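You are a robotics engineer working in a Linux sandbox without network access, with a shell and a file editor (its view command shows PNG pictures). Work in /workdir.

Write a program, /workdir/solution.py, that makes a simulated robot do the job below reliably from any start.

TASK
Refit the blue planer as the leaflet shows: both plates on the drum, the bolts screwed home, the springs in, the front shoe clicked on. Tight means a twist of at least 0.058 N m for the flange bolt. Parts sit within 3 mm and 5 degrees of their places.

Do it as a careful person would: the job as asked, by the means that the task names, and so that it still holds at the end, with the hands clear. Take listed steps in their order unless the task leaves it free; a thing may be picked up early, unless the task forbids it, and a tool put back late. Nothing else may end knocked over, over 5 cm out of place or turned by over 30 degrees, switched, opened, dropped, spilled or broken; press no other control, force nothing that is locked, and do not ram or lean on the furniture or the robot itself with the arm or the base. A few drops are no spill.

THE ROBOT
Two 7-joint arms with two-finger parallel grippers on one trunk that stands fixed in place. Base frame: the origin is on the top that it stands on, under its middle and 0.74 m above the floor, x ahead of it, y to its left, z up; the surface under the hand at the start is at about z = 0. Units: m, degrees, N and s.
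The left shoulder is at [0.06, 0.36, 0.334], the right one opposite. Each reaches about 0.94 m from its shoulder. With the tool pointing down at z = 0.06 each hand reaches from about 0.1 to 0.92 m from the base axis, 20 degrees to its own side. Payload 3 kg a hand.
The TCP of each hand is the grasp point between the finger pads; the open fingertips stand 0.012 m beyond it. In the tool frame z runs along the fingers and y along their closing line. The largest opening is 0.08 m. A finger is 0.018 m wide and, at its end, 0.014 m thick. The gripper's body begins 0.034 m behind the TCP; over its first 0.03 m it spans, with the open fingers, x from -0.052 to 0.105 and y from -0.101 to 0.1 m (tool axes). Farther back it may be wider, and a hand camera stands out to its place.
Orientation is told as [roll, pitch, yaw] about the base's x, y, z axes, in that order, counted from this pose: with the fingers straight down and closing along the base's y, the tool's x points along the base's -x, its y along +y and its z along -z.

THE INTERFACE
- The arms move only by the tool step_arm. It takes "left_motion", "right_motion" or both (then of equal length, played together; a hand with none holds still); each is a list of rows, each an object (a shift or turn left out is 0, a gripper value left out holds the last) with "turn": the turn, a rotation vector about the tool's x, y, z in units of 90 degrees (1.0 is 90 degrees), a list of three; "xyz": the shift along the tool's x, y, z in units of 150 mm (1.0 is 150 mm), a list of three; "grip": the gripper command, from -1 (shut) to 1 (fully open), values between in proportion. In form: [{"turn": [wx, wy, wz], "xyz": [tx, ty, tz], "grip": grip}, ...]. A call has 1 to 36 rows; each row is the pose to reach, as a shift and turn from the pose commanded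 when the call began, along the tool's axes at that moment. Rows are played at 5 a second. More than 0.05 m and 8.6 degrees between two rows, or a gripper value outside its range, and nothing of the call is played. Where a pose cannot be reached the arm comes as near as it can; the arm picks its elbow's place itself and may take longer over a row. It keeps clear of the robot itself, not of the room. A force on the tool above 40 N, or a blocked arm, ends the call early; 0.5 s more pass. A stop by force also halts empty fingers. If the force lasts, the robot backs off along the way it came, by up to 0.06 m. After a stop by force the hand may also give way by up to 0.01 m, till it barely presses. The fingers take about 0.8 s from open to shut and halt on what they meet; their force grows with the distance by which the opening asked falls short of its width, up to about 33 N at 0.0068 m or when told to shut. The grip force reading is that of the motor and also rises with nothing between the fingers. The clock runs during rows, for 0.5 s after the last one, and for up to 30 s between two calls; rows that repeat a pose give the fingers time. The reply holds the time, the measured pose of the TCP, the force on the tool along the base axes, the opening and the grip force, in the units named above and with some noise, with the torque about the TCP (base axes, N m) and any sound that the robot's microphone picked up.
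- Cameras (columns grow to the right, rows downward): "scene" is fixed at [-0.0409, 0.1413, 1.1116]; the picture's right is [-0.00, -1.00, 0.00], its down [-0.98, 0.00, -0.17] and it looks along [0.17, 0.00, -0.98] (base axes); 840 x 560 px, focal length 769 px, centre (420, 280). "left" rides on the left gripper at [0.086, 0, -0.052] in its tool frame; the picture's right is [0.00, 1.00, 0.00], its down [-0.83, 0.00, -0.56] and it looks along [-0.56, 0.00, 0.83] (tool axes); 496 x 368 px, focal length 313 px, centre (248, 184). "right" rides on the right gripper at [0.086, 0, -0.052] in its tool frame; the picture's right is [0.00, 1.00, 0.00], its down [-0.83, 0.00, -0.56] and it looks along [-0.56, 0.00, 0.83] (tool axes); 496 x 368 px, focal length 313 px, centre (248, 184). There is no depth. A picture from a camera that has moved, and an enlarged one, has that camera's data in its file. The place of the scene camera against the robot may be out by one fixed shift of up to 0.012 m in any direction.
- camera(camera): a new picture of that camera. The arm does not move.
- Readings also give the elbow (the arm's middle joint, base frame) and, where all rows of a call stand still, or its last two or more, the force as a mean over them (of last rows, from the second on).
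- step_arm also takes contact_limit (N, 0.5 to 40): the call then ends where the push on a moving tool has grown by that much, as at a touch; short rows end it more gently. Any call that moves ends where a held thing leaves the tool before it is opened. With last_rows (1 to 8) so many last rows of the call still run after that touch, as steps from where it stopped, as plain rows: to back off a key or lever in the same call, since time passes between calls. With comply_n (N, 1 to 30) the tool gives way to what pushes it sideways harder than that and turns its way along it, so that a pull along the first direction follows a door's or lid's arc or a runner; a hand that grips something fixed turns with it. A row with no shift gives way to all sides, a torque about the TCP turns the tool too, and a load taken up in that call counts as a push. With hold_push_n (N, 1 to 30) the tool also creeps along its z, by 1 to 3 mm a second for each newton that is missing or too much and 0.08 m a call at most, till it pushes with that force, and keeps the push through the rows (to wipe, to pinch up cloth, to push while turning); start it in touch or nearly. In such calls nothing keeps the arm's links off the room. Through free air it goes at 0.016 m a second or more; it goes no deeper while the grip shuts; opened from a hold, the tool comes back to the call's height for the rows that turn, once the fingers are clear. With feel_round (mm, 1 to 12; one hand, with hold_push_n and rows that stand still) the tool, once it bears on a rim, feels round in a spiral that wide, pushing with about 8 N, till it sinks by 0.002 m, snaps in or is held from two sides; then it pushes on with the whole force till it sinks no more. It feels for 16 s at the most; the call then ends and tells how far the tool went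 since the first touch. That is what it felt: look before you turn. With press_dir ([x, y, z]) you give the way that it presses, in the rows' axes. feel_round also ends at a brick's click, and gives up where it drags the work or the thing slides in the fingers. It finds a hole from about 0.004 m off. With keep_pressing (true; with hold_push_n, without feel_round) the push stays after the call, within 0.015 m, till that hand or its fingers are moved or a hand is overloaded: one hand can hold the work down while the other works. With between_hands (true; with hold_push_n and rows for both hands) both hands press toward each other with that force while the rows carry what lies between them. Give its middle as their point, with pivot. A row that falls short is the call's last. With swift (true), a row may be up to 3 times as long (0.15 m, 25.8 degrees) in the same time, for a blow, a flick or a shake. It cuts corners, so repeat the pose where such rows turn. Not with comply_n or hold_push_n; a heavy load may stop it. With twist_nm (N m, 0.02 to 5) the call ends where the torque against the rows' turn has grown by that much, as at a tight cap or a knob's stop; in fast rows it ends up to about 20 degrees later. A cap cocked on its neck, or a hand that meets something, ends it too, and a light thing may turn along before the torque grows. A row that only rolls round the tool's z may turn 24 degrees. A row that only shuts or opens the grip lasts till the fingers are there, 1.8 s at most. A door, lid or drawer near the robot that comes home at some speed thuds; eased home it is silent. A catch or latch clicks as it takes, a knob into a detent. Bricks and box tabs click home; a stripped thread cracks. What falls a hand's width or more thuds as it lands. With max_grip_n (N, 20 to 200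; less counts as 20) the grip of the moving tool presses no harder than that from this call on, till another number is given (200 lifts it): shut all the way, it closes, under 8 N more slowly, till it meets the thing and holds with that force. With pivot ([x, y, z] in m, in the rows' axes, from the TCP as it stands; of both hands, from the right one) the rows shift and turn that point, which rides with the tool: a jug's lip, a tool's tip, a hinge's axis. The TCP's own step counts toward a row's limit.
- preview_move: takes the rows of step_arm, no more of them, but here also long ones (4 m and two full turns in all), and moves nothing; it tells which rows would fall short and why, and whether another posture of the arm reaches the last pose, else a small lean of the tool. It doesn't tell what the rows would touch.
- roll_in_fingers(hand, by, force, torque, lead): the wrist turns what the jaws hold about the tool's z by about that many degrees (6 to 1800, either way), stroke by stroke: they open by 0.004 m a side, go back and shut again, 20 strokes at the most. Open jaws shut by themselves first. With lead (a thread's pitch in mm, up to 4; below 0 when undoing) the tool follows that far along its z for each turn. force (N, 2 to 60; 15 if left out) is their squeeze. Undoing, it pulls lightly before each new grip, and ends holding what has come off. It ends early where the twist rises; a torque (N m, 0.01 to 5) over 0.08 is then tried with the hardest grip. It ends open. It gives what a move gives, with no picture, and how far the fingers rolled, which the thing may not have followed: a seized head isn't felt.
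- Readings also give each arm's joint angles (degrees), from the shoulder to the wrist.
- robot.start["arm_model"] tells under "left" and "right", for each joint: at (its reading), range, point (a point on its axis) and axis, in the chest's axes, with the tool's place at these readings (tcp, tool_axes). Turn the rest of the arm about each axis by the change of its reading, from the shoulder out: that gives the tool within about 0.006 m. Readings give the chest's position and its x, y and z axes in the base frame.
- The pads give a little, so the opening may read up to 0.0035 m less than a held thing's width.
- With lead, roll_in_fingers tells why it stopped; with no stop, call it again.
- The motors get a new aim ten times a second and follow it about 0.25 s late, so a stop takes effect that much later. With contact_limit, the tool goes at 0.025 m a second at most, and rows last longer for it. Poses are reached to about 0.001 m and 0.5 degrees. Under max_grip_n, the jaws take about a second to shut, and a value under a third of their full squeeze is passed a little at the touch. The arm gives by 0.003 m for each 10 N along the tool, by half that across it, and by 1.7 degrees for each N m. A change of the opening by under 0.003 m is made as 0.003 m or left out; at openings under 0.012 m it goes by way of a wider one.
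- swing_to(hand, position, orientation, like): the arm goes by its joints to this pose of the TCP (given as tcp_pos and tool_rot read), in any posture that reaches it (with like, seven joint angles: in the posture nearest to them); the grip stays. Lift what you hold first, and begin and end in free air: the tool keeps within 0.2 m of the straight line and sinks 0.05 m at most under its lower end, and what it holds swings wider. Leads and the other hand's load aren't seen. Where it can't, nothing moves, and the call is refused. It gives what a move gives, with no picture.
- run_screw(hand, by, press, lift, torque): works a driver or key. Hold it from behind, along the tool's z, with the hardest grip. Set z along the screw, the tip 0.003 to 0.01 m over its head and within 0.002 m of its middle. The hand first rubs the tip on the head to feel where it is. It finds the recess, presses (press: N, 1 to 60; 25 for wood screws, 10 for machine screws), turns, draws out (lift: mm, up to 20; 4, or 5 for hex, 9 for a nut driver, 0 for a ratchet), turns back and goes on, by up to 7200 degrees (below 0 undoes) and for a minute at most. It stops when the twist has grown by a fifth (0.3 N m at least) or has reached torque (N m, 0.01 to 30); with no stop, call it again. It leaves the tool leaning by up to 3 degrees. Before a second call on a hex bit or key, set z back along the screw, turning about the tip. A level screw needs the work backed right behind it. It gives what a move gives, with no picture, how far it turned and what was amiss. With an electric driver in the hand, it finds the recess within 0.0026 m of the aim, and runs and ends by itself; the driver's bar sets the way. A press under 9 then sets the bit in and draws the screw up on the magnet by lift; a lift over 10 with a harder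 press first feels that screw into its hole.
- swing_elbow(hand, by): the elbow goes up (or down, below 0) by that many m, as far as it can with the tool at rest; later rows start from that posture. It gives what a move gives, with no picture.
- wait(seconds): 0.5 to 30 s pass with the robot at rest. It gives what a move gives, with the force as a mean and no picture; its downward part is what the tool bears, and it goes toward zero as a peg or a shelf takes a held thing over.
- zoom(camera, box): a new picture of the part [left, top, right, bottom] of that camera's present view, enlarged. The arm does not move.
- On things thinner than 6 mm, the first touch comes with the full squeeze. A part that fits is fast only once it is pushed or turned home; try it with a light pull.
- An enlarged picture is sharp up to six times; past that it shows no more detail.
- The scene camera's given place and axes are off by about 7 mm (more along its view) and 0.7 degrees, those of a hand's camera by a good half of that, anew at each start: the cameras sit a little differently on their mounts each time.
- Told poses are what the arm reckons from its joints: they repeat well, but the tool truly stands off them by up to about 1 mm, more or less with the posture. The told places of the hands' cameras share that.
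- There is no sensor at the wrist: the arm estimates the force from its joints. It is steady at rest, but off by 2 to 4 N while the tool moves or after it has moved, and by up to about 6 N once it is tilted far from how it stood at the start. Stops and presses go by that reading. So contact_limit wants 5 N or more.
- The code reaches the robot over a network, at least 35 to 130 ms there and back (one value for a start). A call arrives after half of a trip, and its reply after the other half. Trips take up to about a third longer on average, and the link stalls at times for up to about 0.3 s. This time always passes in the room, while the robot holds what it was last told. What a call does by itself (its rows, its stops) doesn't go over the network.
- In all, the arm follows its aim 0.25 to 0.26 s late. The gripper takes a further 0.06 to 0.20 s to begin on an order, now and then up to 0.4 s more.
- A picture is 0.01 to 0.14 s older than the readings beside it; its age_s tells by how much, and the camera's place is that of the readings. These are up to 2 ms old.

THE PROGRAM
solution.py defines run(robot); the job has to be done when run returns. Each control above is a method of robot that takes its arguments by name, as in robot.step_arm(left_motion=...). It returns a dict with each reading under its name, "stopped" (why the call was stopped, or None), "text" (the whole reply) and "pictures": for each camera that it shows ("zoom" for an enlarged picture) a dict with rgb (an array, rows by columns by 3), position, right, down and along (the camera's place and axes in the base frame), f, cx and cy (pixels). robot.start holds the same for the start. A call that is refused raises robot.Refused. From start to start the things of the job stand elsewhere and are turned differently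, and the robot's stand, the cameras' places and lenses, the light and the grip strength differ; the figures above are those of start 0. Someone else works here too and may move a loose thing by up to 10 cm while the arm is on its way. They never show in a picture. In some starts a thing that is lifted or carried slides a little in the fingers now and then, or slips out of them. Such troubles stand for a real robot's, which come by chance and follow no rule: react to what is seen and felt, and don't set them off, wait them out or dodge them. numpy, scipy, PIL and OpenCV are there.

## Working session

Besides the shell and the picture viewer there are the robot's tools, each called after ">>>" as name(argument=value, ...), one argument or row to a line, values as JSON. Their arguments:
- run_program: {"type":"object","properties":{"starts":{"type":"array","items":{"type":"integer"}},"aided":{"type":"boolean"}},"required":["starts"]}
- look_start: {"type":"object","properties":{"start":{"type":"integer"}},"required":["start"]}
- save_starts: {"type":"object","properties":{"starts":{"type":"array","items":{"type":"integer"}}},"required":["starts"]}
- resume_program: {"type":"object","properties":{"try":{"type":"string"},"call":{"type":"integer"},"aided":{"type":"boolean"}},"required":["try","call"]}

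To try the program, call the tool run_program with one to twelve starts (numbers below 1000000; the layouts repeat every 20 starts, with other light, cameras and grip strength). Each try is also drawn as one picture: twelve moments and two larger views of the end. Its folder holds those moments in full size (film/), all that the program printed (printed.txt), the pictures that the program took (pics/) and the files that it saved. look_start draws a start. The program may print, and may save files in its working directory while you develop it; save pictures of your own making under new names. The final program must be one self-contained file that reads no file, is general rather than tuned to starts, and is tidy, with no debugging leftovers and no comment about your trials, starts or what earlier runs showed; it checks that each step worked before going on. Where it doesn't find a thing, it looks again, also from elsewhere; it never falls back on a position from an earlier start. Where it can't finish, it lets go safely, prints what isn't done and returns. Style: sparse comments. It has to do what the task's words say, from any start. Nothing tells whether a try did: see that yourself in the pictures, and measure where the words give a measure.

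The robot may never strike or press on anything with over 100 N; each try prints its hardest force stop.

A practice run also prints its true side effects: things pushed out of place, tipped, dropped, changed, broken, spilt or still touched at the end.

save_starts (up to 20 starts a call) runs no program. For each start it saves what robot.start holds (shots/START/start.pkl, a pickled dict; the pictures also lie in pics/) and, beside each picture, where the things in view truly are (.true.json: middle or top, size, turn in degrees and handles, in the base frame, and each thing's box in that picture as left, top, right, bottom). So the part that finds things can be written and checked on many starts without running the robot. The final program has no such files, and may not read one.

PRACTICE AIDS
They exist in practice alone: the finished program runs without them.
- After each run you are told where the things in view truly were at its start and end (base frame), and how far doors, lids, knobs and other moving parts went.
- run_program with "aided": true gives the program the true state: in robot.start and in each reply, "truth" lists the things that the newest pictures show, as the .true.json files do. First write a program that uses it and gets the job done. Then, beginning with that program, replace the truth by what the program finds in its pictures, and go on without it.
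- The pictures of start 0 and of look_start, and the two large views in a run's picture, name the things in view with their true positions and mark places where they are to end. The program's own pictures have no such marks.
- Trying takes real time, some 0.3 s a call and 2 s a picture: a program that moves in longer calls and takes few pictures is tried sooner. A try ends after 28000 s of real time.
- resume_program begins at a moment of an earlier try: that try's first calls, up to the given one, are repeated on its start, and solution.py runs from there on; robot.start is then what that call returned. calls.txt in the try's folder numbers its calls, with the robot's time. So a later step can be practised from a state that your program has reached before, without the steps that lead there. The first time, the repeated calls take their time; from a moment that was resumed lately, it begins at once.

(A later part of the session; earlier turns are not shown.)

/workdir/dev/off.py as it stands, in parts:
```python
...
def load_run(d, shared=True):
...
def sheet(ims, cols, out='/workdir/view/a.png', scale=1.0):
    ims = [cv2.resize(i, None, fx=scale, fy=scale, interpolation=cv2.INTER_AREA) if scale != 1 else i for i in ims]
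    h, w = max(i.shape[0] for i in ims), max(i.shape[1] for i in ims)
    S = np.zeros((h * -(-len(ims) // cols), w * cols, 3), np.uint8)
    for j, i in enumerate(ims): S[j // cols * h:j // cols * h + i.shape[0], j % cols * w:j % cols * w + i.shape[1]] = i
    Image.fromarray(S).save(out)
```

```bash
cd /workdir && cat src/06_calib.py src/07_room.py
```

```text
# ---------------------------------------------------------------- finding the planer, setting the cameras right

def pad_terms(views, mount):
    return [(view, PADS[s], lambda x, s=s, view=view: inv(mount(x)) @ at(y=s * view.opening / 2), [])
            for view in views for s in (-1, 1)]


def mount_from_fingers(view):
    """The camera's place on the hand, from one whole picture of the open fingers."""
    steps = np.arange(-14, 14.1, 0.7)
    shifts = box(steps, steps, steps[::2])
    worth = sum(view.agreement(pad, place(None), shifts, [], 1.0) for _, pad, place, _ in pad_terms([view], lambda _: MOUNT))
    mount = MOUNT @ at(*-shifts[worth.argmax()])
    return mount @ at(*refine(pad_terms([view], lambda x: mount @ at(*x)), [2, 2, 2], (1.0, 0.6)))


def find_planer(view):
    """The planer's pose in a picture from above, and how well it fits."""
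    middle = view.on_level(view.centre, -BENCH)
    steps = np.arange(-330, 331, 7.0)
    spots = box(middle[0] + steps, middle[1] + steps, (-BENCH,))
    spots = spots[view.inside(view.pixels(spots))]
    C, found = inv(view.camera), []
    for yaw in range(0, 360, 5):
        worth = view.agreement(PLANER, C @ at(*middle) @ rz(yaw), (spots - middle) @ C[:3, :3].T, [], 7, 80)
        found.append((worth.max(), at(*spots[worth.argmax()]) @ rz(yaw)))
    found.sort(key=lambda f: -f[0])
    return max((fit(PLANER, T, [view], [5, 5, 5, 1e-3, 1e-3, 3], (7, 5, 3, 2)) for _, T in found[:6]), key=lambda f: f[1])


def calibrate(hand, planer, finger_views, planer_views):
    """Set the hand's camera mount; give the planer's pose as this arm reckons it, and the worst fit."""
    start, terms, seen = hand.mount, [], []
    for k, view in enumerate(planer_views):
        T = inv(view.camera) @ planer
        T = view.camera @ at(*view.slide(PLANER, T, view.fingers(), 9)) @ T
        seen.append(inv(view.camera) @ fit(PLANER, T, [view], [3, 3, 6, 1, 1, 1], (2.5, 1.5, 0.8))[0])

        def place(x, k=k, view=view):
            return inv(view.tool @ twist(x[12 + 6 * k:18 + 6 * k]) @ start @ twist(x[:6])) @ planer @ twist(x[6:12])
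        terms.append((view, PLANER, place, view.fingers()))
    sigma = np.array([1.5] * 3 + [0.5] * 3 + [10, 10, 10, 0.1, 0.1, 3] + ([0.25] * 3 + [0.08] * 3) * len(seen))
    pads = pad_terms(finger_views, lambda x: start @ twist(x[:6]))
    x = least_squares(lambda x: np.concatenate([2 * untwist(inv(t[2](x)) @ T) for t, T in zip(terms, seen)] + [
        x / sigma, 3 * (start @ twist(x[:6]) @ inv(start))[:3, 3]]), np.zeros(len(sigma))).x
    x = refine(terms + pads, sigma, (1.2, 0.8, 0.5, 0.5), x)
    hand.mount = start @ twist(x[:6])
    fingers = sorted(view.support(pad, place(x)) for view, pad, place, _ in pads)[-2:]
    return planer @ twist(x[6:12]), min(fingers + [view.support(PLANER, place(x), b) for view, _, place, b in terms])


# ---------------------------------------------------------------- moving about

# Left to the leaflets and to the work at the next place.
KEEP_OUT = np.array([(100, 500, 30, 700, -50), (145, 500, -900, 700, 115), (-190, 145, -900, -322, -85)])
POST = np.array([(0, 0, 20, 55), (60, 0, 60, 36)] + [(0, 0, z, 25) for z in range(80, 900, 30)], float)
BODY = skin([np.vstack([box((-17, 17), (-98, 98), (-34,)), box((-19, 19), (-101, 101), (-45,)),
                        box((-21, 21), (-100, 100), (-112,))]),
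             box((-52, -20), (-17, 17), (-81, -43)), box((71, 107), (-14, 14), (-84, -46)),
             np.vstack([box((80,), (-5, 5), (-80, -68)), box((20,), (-5, 5), (-106, -94))])], 7)
TIPS = {side: skin(finger_solids(side), 2.5) for side in (-1, 1)}
HIGH, SWING_HEIGHT = 75, 200
PARKING = np.array([(0, -20, 0, 125, 0, 75, 0), (-70, -20, 0, 125, 0, 75, 0), (-135, 0, 0, 125, 0, 55, 0)], float)
WAYS = sorted(product(range(-150, 181, 30), (34.25, 17, 0, 50, -15)),
              key=lambda way: abs(way[1] - 34.25) + 0.15 * abs(way[0]) + 0.3 * abs(way[1]))


def outside(points, blocks):
    """By how much each point lies beside and above each block."""
    x, y, z = points.T[:3, :, None]
    return np.array([np.maximum(blocks[:, 0] - x, x - blocks[:, 1]), np.maximum(blocks[:, 2] - y, y - blocks[:, 3]),
                     z - blocks[:, 4]])


def apart(a, b):
    return (np.linalg.norm(a[:, None, :3] - b[:, :3], axis=2) - a[:, 3:] - b[:, 3]).min()


def room(tool, opening, things=()):
    """The hand's clearance, up to 10 mm; its body counts as 4 mm larger than it is."""
    fingers = np.vstack([TIPS[s] + [0, s * opening / 2, 0] for s in (-1, 1)])
    blocks, least = np.vstack([FIXTURES, KEEP_OUT]), 10.0
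    for points, extra in ((carry(tool, fingers), 0), (carry(tool, BODY), 4)):
        low, high = points.min(0) - 14, points.max(0) + 14
        near = blocks[(blocks[:, ::2][:, :2] < high[:2]).all(1) & (blocks[:, [1, 3, 4]] > low).all(1)]
        least = min(least, outside(points, near).max(0).min(initial=99) - extra)
        for thing in things:
            local = carry(inv(thing.pose), points)
            local = local[np.linalg.norm(local, axis=1) < thing.kind.radius + 14]
            least = min(least, thing.kind.shape.distance(local).min(initial=99) - extra)
    return least


class Cell:
    """Both arms, of which one works while the other stands turned away."""

    def __init__(self, robot):
        self.robot, self.things = robot, []
        self.hands = {side: Hand(robot, side) for side in ('left', 'right')}
        self.hand, self.parked = None, set()

    def fits(self, q, slack=5):
        linkage = self.hand.linkage
        if q is None or linkage.slack(q) < slack:
            return False
        column, arm, hand = linkage.balls(q)
        other = next(h for h in self.hands.values() if h is not self.hand)
        others = np.vstack(other.linkage.balls(other.q))
        others[:, :3] = carry(linkage.base @ inv(other.linkage.base), others[:, :3])
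        post, moving = np.c_[carry(linkage.base, POST[:, :3]), POST[:, 3]], np.vstack([arm, hand])
        free = np.linalg.norm(outside(arm, np.vstack([FIXTURES, KEEP_OUT])).clip(0), axis=0) - arm[:, 3:]
        return (free.min() > 5 and apart(moving, others) > 24 and apart(moving, post) > 12
                and apart(moving[7:], column) > 30)

    def follow(self, q, start, vias):
        """The posture in which a straight move through the vias would end, or None."""
        for T in polyline(start, vias, 60, 20):
            q = self.hand.linkage.solve(T, q)
            if not self.fits(q):
                return None
        return q

    def postures(self, goal, then=()):
        """Postures high over the goal from which the arm gets down to it and on through further poses."""
        for q in self.hand.linkage.postures(goal):
            if self.fits(q, 10) and self.follow(q, goal, then) is not None:
                q = self.follow(q, goal, [raised(goal, SWING_HEIGHT)])
                if q is not None:
                    yield q

    def can_reach(self, goal, then=()):
        return next(self.postures(goal, then), None) is not None

    def travel(self, goal, then=(), opening=None):
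        """Up, across and down to the goal, in a posture that also serves for the poses to follow."""
        hand = self.hand
        for height in (HIGH, SWING_HEIGHT):
            vias = [raised(hand.aim, height), raised(goal, height), goal]
            free = all(room(T, 80) > 9 for T in polyline(vias[0], vias[1:2], 40, 15))
            if free and self.follow(hand.q, hand.aim, [*vias, *then]) is not None and hand.reaches([*vias, *then]):
                return hand.move(*vias, opening=opening)
        hand.move(raised(hand.aim, SWING_HEIGHT))
        for q in self.postures(goal, then):
            for stops in ([q], [PARKING[0], q]):
                try:
                    for stop in stops:
                        hand.swing(stop)
                except self.robot.Refused:
                    continue
                vias = [raised(goal, SWING_HEIGHT), goal]
                if hand.reaches([*vias, *then]):
                    return hand.move(*vias, opening=opening)
                break
        raise NoWay(f'the {hand.side} arm finds no way there')

    def use(self, side):
        """Turn the other arm away and bring this one out."""
        for hand in sorted(self.hands.values(), key=lambda h: h.side == side):
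            if hand.side != side and hand.side not in self.parked:
                if hand is self.hand:
                    hand.move(raised(hand.aim, SWING_HEIGHT))
                for q in PARKING:
                    hand.swing(q)
                self.parked.add(hand.side)
            elif hand.side == side and side in self.parked:
                for q in PARKING[1::-1]:
                    hand.swing(q)
                self.parked.remove(side)
        self.hand = self.hands[side]

    def view(self, target, margin, distance=180, unlike=(), ways=WAYS):
        """A picture of the target from the first yaw and pitch that is free and differs from earlier views."""
        for extra, (yaw, pitch) in product((0, 100), ways):
            goal = facing(target, distance + extra, yaw, pitch)
            eye = (goal @ MOUNT)[:3, 3]
            if (all(angle(eye - target, v.camera[:3, 3] - target) > 27 for v in unlike)
                    and outside(np.linspace(target, eye, 30)[4:], FIXTURES).max(0).min() > 2
                    and room(goal, 80, self.things) > 9 and self.can_reach(goal)):
                with suppress(NoWay):
                    self.travel(goal)
                    return self.hand.look(target, margin)
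        raise NoWay('there is no way to look there')

    def bring_out(self, side):
        """Make this arm the working one, with its camera set right against the planer."""
        self.use(side)
        hand = self.hand
        if hand.calibrated:
            return
        hand.grip(80)
        known = [h for h in self.hands.values() if h.calibrated]
        if known:
            hand.rebase(inv(known[0].linkage.base))
        else:
            hand.rebase(self.seek_planer())
        for attempt in range(3):
            self.travel(facing(np.array([-60, 60 * attempt, 0]), 380, 0))
            hand.mount = mount_from_fingers(hand.look())
            fingers = [hand.look(carry(hand.tool @ at(y=40 * s), PADS[s].points), 3) for s in (-1, 1)]
            aside = -80 * hand.linkage.side
            views = [self.view(np.array([0, -15, 0]), 62, 180 + 20 * attempt, ways=ways) for ways in (
                [(0, 34), (aside, 34)], [(0, 0), (aside / 2, 0)], [(aside, 10), (-aside, 10)])]
            planer, worth = calibrate(hand, np.eye(4), fingers, views)
            if worth > 0.4:
                hand.rebase(planer)
                hand.calibrated = True
                return
        raise Trouble(f'the {side} camera could not be set right')

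    def seek_planer(self):
        hand = self.hand
        for x, y in ((300, 30), (380, -120), (380, 180), (520, 30)):
            q = next(hand.linkage.postures(facing(np.array([x, y, 0]), 550, 0)), None)
            if q is not None:
                hand.swing(q)
                view = hand.look()
                hand.mount = mount_from_fingers(view)
                planer, worth = find_planer(view)
                if worth > 0.45:
                    return planer
        raise Trouble('the planer was not found')
```

```bash
cd /workdir && cat dev/build.sh dev/rec.py dev/g3.py dev/off.py dev/fake.py dev/parts0.py dev/t_rec.py
```

```text
#!/bin/bash
# build.sh [extra files...] : concatenates src/*.py (+ extras) into solution.py ; lib.py = src only
cd /workdir; cat src/*.py > dev/lib.py; cat src/*.py "$@" > solution.py


import pickle as _pk, time as _time, sys as _sys
_VIEWS = []
_TRUTH = [None]
_look = Hand.look
def _rec_look(self, *a, **k):
    v = _look(self, *a, **k)
    f, tags = _sys._getframe(1), []
    while f and len(tags) < 4:
        tags.append(f.f_code.co_name); f = f.f_back
    _VIEWS.append(dict(side=self.side, tool=v.tool, told=v.told, told_mount=self.told_mount, read=self.tool, aim=self.aim, base=self.linkage.base, calibrated=self.calibrated, opening=v.opening, mount=self.mount, tag='<'.join(tags), note=_NOTE[0], q=self.q, truth=_TRUTH[0]))
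    _pk.dump(_VIEWS, open('views.pkl', 'wb'))
    return v
_NOTE = [None]
Hand.look = _rec_look
_read = Hand.read
def _rec_read(self, reply):
    _read(self, reply)
    if reply.get('truth'): _TRUTH[0] = reply['truth']
Hand.read = _rec_read
np.set_printoptions(precision=2, suppress=True, linewidth=160)
def run(robot):
    truth = robot.start['truth']
    import random
    cell = Cell(robot)
    tr = {}
    for side, names, tiles in (('right', ('plate', 'bolt'), (185,)), ('left', ('spring', 'front shoe'), (-55, -215))):
        t0 = _time.process_time()
        cell.bring_out(side)
        h = cell.hand
        print(side, untwist(inv(h.linkage.base)), untwist(inv(MOUNT) @ h.mount), round(_time.process_time() - t0, 1))
        for y in tiles:
            _NOTE[0] = 'tile'
            cell.view(np.array([-133, y, -140]), 85, 320)
            for t in _TRUTH[0]: tr[t['name'], tuple(np.round(t['centre'], 2))] = t
        for t in list(tr.values()):
            if any(n in t['name'] for n in names):
                c = carry(h.linkage.base, np.array(t['centre']) * 1000)
                _NOTE[0] = (t['name'], c, t['tilt'], t['yaw'])
                m = max(t['size']) * 500 + 9
                vs = []
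                for k in range(2 + ('spring' in t['name'] or 'bolt' in t['name']) * (t['tilt'] > 3)):
                    try: vs.append(cell.view(c + np.random.uniform(-2, 2, 3), m, unlike=vs))
                    except Trouble as e: print(t['name'], e)
        print(round(_time.process_time() - t0, 1))
import sys; sys.path.insert(0,'/workdir/dev')
from lib import *
import lib, pickle, glob, json, time, os
from PIL import Image, ImageDraw
np.set_printoptions(precision=2, suppress=True, linewidth=160)
class FakeHand:
    def __init__(s, side): s.side, s.mount, s.told_mount = side, MOUNT, MOUNT
def load_run(d, shared=True):
    meta = pickle.load(open(d + '/views.pkl', 'rb'))
    fs = [f for f in sorted(glob.glob(d + '/pics/*.png')) if not os.path.basename(f).startswith('000_') and 'scene' not in f]
    hands = {s: FakeHand(s) for s in ('left', 'right')}
    out = []
    for m, f in zip(meta, fs):
        pic = json.load(open(f[:-4] + '.json')); pic['rgb'] = np.array(Image.open(f).convert('RGB'))
        h = hands[m['side']] if shared else FakeHand(m['side'])
        h.mount, h.told_mount, h.planer, h.base = m['mount'], m.get('told_mount', MOUNT), m.get('planer'), m.get('base')
        v = View(pic, h, m.get('told', m['tool'] @ MOUNT), m['opening']); v.tag, v.file, v.meta, v.note = m['tag'], f, m, m.get('note')
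        out.append(v)
    return out
def draw(v, items, k=1, text=None):
    im = cv2.resize(v.rgb, None, fx=k, fy=k, interpolation=cv2.INTER_CUBIC)
    for shape, T, col in items:
        _, uv, _, _ = v.edges(shape, inv(v.camera) @ T, v.fingers() if shape not in getattr(lib,'PADS',{}).values() else [])
        for u in (uv + 0.5) * k - 0.5: cv2.circle(im, (int(round(u[0])), int(round(u[1]))), 0 if k < 2 else 1, col, -1)
    if text: cv2.putText(im, text, (4, 14), 0, 0.45, (255, 255, 0), 1)
    return im
def sheet(ims, cols, out='/workdir/view/a.png', scale=1.0):
    ims = [cv2.resize(i, None, fx=scale, fy=scale, interpolation=cv2.INTER_AREA) if scale != 1 else i for i in ims]
    h, w = max(i.shape[0] for i in ims), max(i.shape[1] for i in ims)
    S = np.zeros((h * -(-len(ims) // cols), w * cols, 3), np.uint8)
    for j, i in enumerate(ims): S[j // cols * h:j // cols * h + i.shape[0], j % cols * w:j % cols * w + i.shape[1]] = i
    Image.fromarray(S).save(out)
from off import *
LAY={0:(144,200),1:(244,200),2:(194,250),3:(244,350),4:(194,250),5:(194,250),6:(244,200),7:(244,200),8:(244,250),9:(244,100),10:(194,200),11:(244,150),12:(194,150),13:(244,300),14:(144,150),15:(244,250),16:(244,100),17:(144,200),18:(244,300),19:(244,100)}
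class FR:
    Refused=RuntimeError
    def __init__(s,n): s.start=pickle.load(open(f'/workdir/shots/{n}/start.pkl','rb'))
def cell_for(n, side, xy=None, cls=None):
    c=(cls or Cell)(FR(n)); x0,y0=xy or LAY[n]
    for h in c.hands.values():
        h.rebase(at(x0+133,y0-240,152)); h.q=PARKING[2 if h.side!=side else 0]; h.aim=h.tool=h.linkage.frames(h.q)[2]
    c.hand=c.hands[side]
    return c
def why(c,q):
    linkage=c.hand.linkage
    column, arm, hand = linkage.balls(q)
    other = next(h for h in c.hands.values() if h is not c.hand)
    others = np.vstack(other.linkage.balls(other.q))
    post, moving = np.c_[carry(linkage.base, POST[:, :3]), POST[:, 3]], np.vstack([arm, hand])
    free = np.linalg.norm(outside(arm, np.vstack([FIXTURES, KEEP_OUT])).clip(0), axis=0) - arm[:, 3:]
    return dict(q=q.round(),slack=round(linkage.slack(q)),free=round(free.min()),others=round(apart(moving,others)),post=round(apart(moving,post)),own=round(apart(moving[7:],column)))
from off import *
def plate(p, w, t):
    holes=[(x,0,p['big']) for x in HOLES]+[(x,p['sy'],p['small']) for x in (-13.5,13.5)]
    return Shape([box((-p['len'],p['len']),(-w,w),(-t,0))],[(x,y,z,r,s) for x,y,r in holes for z,s in ((0,1),(-t,-1))])
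def bolt(p):
    rim=lathe([(p['rec'],0)],sides=6)
    return Shape([lathe([(p['rt'],0),(p['rh'],-p['ch']),(p['rh'],-p['hh'])],sides=6), lathe([(p['rf'],-p['hr']),(p['rf'],-p['hf'])],sides=20), lathe([(p['rs'],-p['hf']),(p['rs'],-p['L'])],sides=16)],
        lines=[(a,b,UP) for a,b in zip(rim,np.roll(rim,1,0))],step=0.7)
def coil(p, hand=1):
    R,w,pitch=p['R'],p['w'],p['pitch']
    a,b=np.meshgrid(np.radians(np.arange(61)*30.),np.radians(np.arange(13)*30.),indexing='ij')
    def normal(a,b): return np.stack([np.cos(a)*np.cos(b),-hand*np.sin(a)*np.cos(b),np.sin(b)],-1)
    P=R*normal(a,0*b)+w*normal(a,b)+UP*(pitch*(2.5-a/2/np.pi))[...,None]
    N=normal(a+np.pi/12,b+np.pi/12)
    return Shape([],hidden=[P[i:i+2,:12:2].reshape(-1,3) for i in range(60)],lines=[(P[i,j],P[i+1,j],N[i,j-1],N[i,j]) for i in range(60) for j in range(1,13)],step=1.6)
def shoe(p):
    halves=[np.vstack([box((s*p['g'],s*p['len']),(-p['w'],p['w']),(0,)),box((0,),(-p['w'],p['w']),(-p['gd'],)),box((0,s*p['len']),(-p['w'],p['w']),(-p['t'],))]) for s in (-1,1)]
    return Shape([box((-p['len'],p['len']),(-p['w'],p['w']),(-p['t'],0))]+[lathe([(p['rp'],-p['t']),(p['rp'],-p['c']),(p['rt'],-p['L'])],x,0,12) for x in (-22,22)],
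        lines=[((x,-p['w'],0),(x,p['w'],0),UP) for x in (-p['g'],p['g'])],step=2)
PP=dict(big=3.5,small=2.35,sy=7,len=39.5,w1=12,t1=2.5,w2=13.5,t2=4)
PB=dict(rec=3.55,rt=5.0,rh=5.8,ch=0.6,hh=5.8,rf=7,hr=6.1,hf=7.0,rs=2.9,L=17.8)
PS=dict(R=6.1,w=0.9,pitch=3.04)
PH=dict(g=2.2,gd=2,len=40.5,w=29,t=8,rp=3.5,c=29,rt=1.5,L=33)
def groups_of(n):
    vs=load_run(f'runs/028_start{n}'); G={}
    for v in vs:
        if isinstance(v.note,tuple) and v.meta['calibrated'] and 'bring_out' not in v.tag: G.setdefault((v.note[0],tuple(v.note[1].round())),[]).append(v)
    return [(k[0],g) for k,g in G.items()]
def search(shape, turns, spot, views, reach, grain, keep=4):
    shifts=box(*(np.arange(-(r//grain),r//grain+1)*grain for r in reach)); found=[]
    for R in turns:
        T=at(*spot)@R
        worth=sum(v.agreement(shape,inv(v.camera)@T,shifts@v.camera[:3,:3],v.fingers(),grain,100) for v in views)/len(views)
        found.append((worth.max(),at(*shifts[worth.argmax()])@T))
    found.sort(key=lambda f:-f[0])
    return found[:keep]

class Ridges(View):
    def __init__(s, v, mm):
        s.__dict__.update(v.__dict__); s.tensors, s.fields = {}, {}
        soft=cv2.GaussianBlur(v.tone.mean(2),(0,0),mm)
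        xx,xy,yy=(-cv2.Sobel(soft,cv2.CV_32F,i,2-i,scale=mm*mm/4) for i in (2,1,0))
        spread=np.hypot(xx-yy,2*xy)+1e-9; power=((xx+yy+spread)/2).clip(0)**2*GAIN
        s.J=np.dstack([power*(1+(xx-yy)/spread)/2,power*xy/spread,power*(1-(xx-yy)/spread)/2])
    def tensor(s,blur): return cv2.GaussianBlur(s.J,(0,0),blur)
GAIN=1.0
def wire(p):
    R,w,pitch=p['R'],p['w'],p['pitch']
    a=np.radians(np.arange(61)*30.)
    P=np.c_[R*np.cos(a),-R*np.sin(a),pitch*(2.5-a/2/np.pi)]
    return Wire(P,w)
class Wire(Shape):
    def __init__(s,P,w):
        ring=lathe([(w,0)],sides=6); solids=[]
        for a,b in zip(P,P[1:]):
            T=aligned(np.eye(4),2,b-a); solids.append(np.vstack([carry(T,ring)+a,carry(T,ring)+b]))
        Shape.__init__(s,[],hidden=solids,lines=[(a,b,UP) for a,b in zip(P,P[1:])],step=1.1)
    def outline(s,T,blockers=()):
        eye=inv(T)[:3,3]; pts=s.points+1.3*unit(eye-s.points)
        seen=np.flatnonzero(~s.hides(pts,eye,0))
        for shape,B,grow in blockers: seen=seen[~shape.hides(carry(inv(B)@T,s.points[seen]),inv(B)[:3,3],grow)]
        return seen
from parts0 import groups_of
from off import *
K={'setting plate':SETTING,'drum clamp plate':CLAMP,'flange bolt':BOLT,'shoe spring':SPRING,'front shoe':SHOE}
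rng=np.random.default_rng(0)
for n in (0,16,3,4,6,17):
    for name,vs in groups_of(n):
        k=K[name]; c=vs[0].note[1]; spot=np.r_[c[:2]+rng.uniform(-3,3,2),-135]; t=time.time()
        kinds=(BOLT,SPRING) if k in (BOLT,SPRING) else (SETTING,CLAMP,SHOE)
        res={q:recognise(q,vs[:2],spot,[4+2*q.grain]*2+[13],[(STATION,np.eye(4),-1)]) for q in kinds}
        T,w=res[k]; th=Thing(k,T)
        print(n,name[:12],'%.2f'%w,[round(r[1],2) for q,r in res.items() if q is not k],th.middle-c,'tilt %.1f/%d'%(th.tilt,vs[0].note[2]),'%.1fs'%(time.time()-t))
```

View /workdir/start0/pics/000_scene.png

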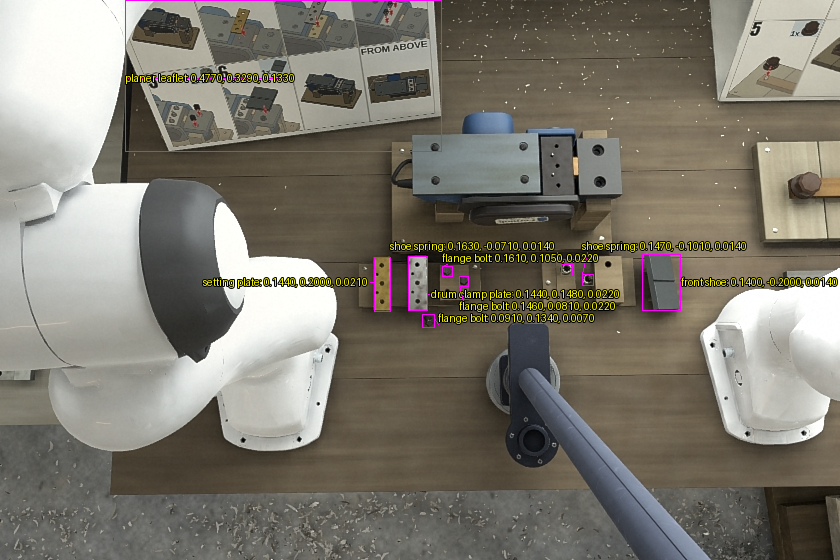

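```bash
cd /workdir && cat dev/m0.py && ls runs && ls runs/028_start0 && ls shots/0 shots/0/pics && nproc
```

```text
def setup(robot):
    global L, R, go, say, park, truth, S, H, P, tru
    L, R = Hand(robot, 'left'), Hand(robot, 'right')
    def go(h, T):
        for q in h.linkage.postures(T):
            try:
                h.swing(T, q); return True
            except (robot.Refused, Trouble) as e: print('fail', T[:3,3], e)
    def say(h, s): print(s, h.tool[:3,3]-H, h.force, 'open %.2f'%h.opening, h.squeeze, (h.stopped or '')[:70], [l for l in h.text.split('\n') if 'sound' in l.lower() or 'heard' in l.lower()])
    def park(h):
        s = h.linkage.side
        go(h, at(100, 850*s, 500) @ rz(90*s) @ DOWN)
    def tru(name): return [(np.array(t['centre'])*1000-H, t['tilt'], t['yaw']) for t in _TRUTH[0] if name in t['name']]
    truth = {}
    for t in robot.start['truth']: truth.setdefault(t['name'], []).append(t)
    S = np.array(truth['setting plate'][0]['centre'])*1000
    H = np.array([S[0]+133, S[1]-240, 152])
    P = at(*H)
def plates(robot, deep=3, pics=True):
    park(L)
    for name, dy, w, th, z0 in (('setting', 0, 24, 2.5, 0), ('clamp', -52, 27, 4, 2.5)):
        plate = at(S[0], S[1]+dy, 20)
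        d = deep - (th == 4) * 1.5
        G = plate @ at(z=12 - d) @ DOWN
        go(R, at(z=220) @ G)
        R.move(at(z=20) @ G, opening=w+10)
        R.move(G, 30)
        R.grip(0)
        R.move(at(z=15) @ G, 30); R.move(at(z=220) @ G)
        held = inv(G) @ plate
        a = 17
        lay = P @ at(0, -12, z0) @ rx(a) @ at(0, 12, 0)
        T = lay @ inv(held)
        R.move(at(z=50) @ T)
        R.move(at(z=10) @ T, 60); R.look(H, 45); R.play([R.aim]); print(name, 'in hand', tru(name)[0][0] + H - (R.tool @ held @ at(z=th/2))[:3,3])
        R.feel(at(z=-1) @ T, 5, 6); print('short by', R.tool[:3,3] - T[:3,3])
        R.grip(w+4)
        R.move(R.aim @ at(z=-60), 60)
        R.look(H, 45); R.play([R.aim]); print(tru(name))
def setup2(robot, x0, y0):
    robot.start['truth'] = [dict(name='setting plate', centre=[x0/1000, y0/1000, .021])]
    for s in ('left', 'right'): robot.start['pictures'][s] = dict(f=313., rgb=np.zeros((368, 496, 3)))
    setup(robot)
002_start9
003_start9
004_start11
005_start0
006_start9
007_start8
007_start9
008_start9
009_start15
010_start0
010_start1
010_start2
010_start3
010_start4
010_start5
010_start6
010_start7
010_start8
010_start9
011_start1
012_start1
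013_start1
014_start1
014_start10
014_start14
014_start9
015_start14
016_start14
017_start14
018_start14
019_start14
020_start14
021_start14
022_start14
023_start14
024_start15
025_start15
026_start15
027_start0
027_start16
028_start0
028_start16
028_start17
028_start3
028_start4
028_start6
calls.txt
film
film.png
pics
printed.txt
solution.py
views.pkl
shots/0:
pics
start.pkl

shots/0/pics:
000_left.json
000_left.png
000_left.true.json
000_right.json
000_right.png
000_right.true.json
000_scene.json
000_scene.png
000_scene.true.json
2
```

```bash
cd /workdir && cat > dev/t.py <<'E'
from parts0 import groups_of
from off import *
ims=[]
for n in (0,16):
    vs=load_run(f'runs/028_start{n}')
    ims+=[v.rgb for v in vs if v.note=='tile']
sheet(ims,3,scale=0.9)
E
python3 dev/t.py; cat shots/0/pics/000_scene.true.json | head -80
```

```text
{"time_s": 0.0, "things": [{"name": "setting plate", "centre": [0.144, 0.2, 0.021], "size": [0.024, 0.079, 0.002], "yaw": -90.0, "tilt": 0, "foot_top_z": [0.02, 0.023], "box": [374, 257, 390, 311]}, {"name": "drum clamp plate", "centre": [0.144, 0.148, 0.022], "size": [0.027, 0.079, 0.004], "yaw": -90.0, "tilt": 0, "foot_top_z": [0.02, 0.024], "box": [408, 256, 427, 310]}, {"name": "shoe spring", "centre": [0.147, -0.101, 0.014], "size": [0.014, 0.014, 0.017], "yaw": -87.0, "tilt": 0, "foot_top_z": [0.006, 0.023], "box": [582, 274, 593, 285]}, {"name": "shoe spring", "centre": [0.163, -0.071, 0.014], "size": [0.014, 0.014, 0.017], "yaw": -90.0, "tilt": 0, "foot_top_z": [0.006, 0.023], "box": [561, 264, 572, 275]}, {"name": "flange bolt", "centre": [0.091, 0.134, 0.007], "size": [0.014, 0.014, 0.018], "yaw": -62.0, "tilt": 102, "foot_top_z": [-0.004, 0.019], "box": [422, 314, 434, 327]}, {"name": "flange bolt", "centre": [0.161, 0.105, 0.022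], "size": [0.014, 0.014, 0.018], "yaw": -90.0, "tilt": 0, "foot_top_z": [0.013, 0.031], "box": [442, 266, 452, 276]}, {"name": "flange bolt", "centre": [0.146, 0.081, 0.022], "size": [0.014, 0.014, 0.018], "yaw": -90.0, "tilt": 0, "foot_top_z": [0.013, 0.031], "box": [459, 276, 468, 286]}, {"name": "front shoe", "centre": [0.14, -0.2, 0.014], "size": [0.058, 0.081, 0.033], "yaw": -84.0, "tilt": 42, "foot_top_z": [-0.018, 0.045], "box": [642, 254, 680, 310]}, {"name": "planer leaflet", "centre": [0.477, 0.329, 0.133], "size": [0.42, 0.193, 0.265], "yaw": -83.0, "tilt": 0, "foot_top_z": [0.0, 0.265], "box": [125, 0, 441, 151]}]}
```

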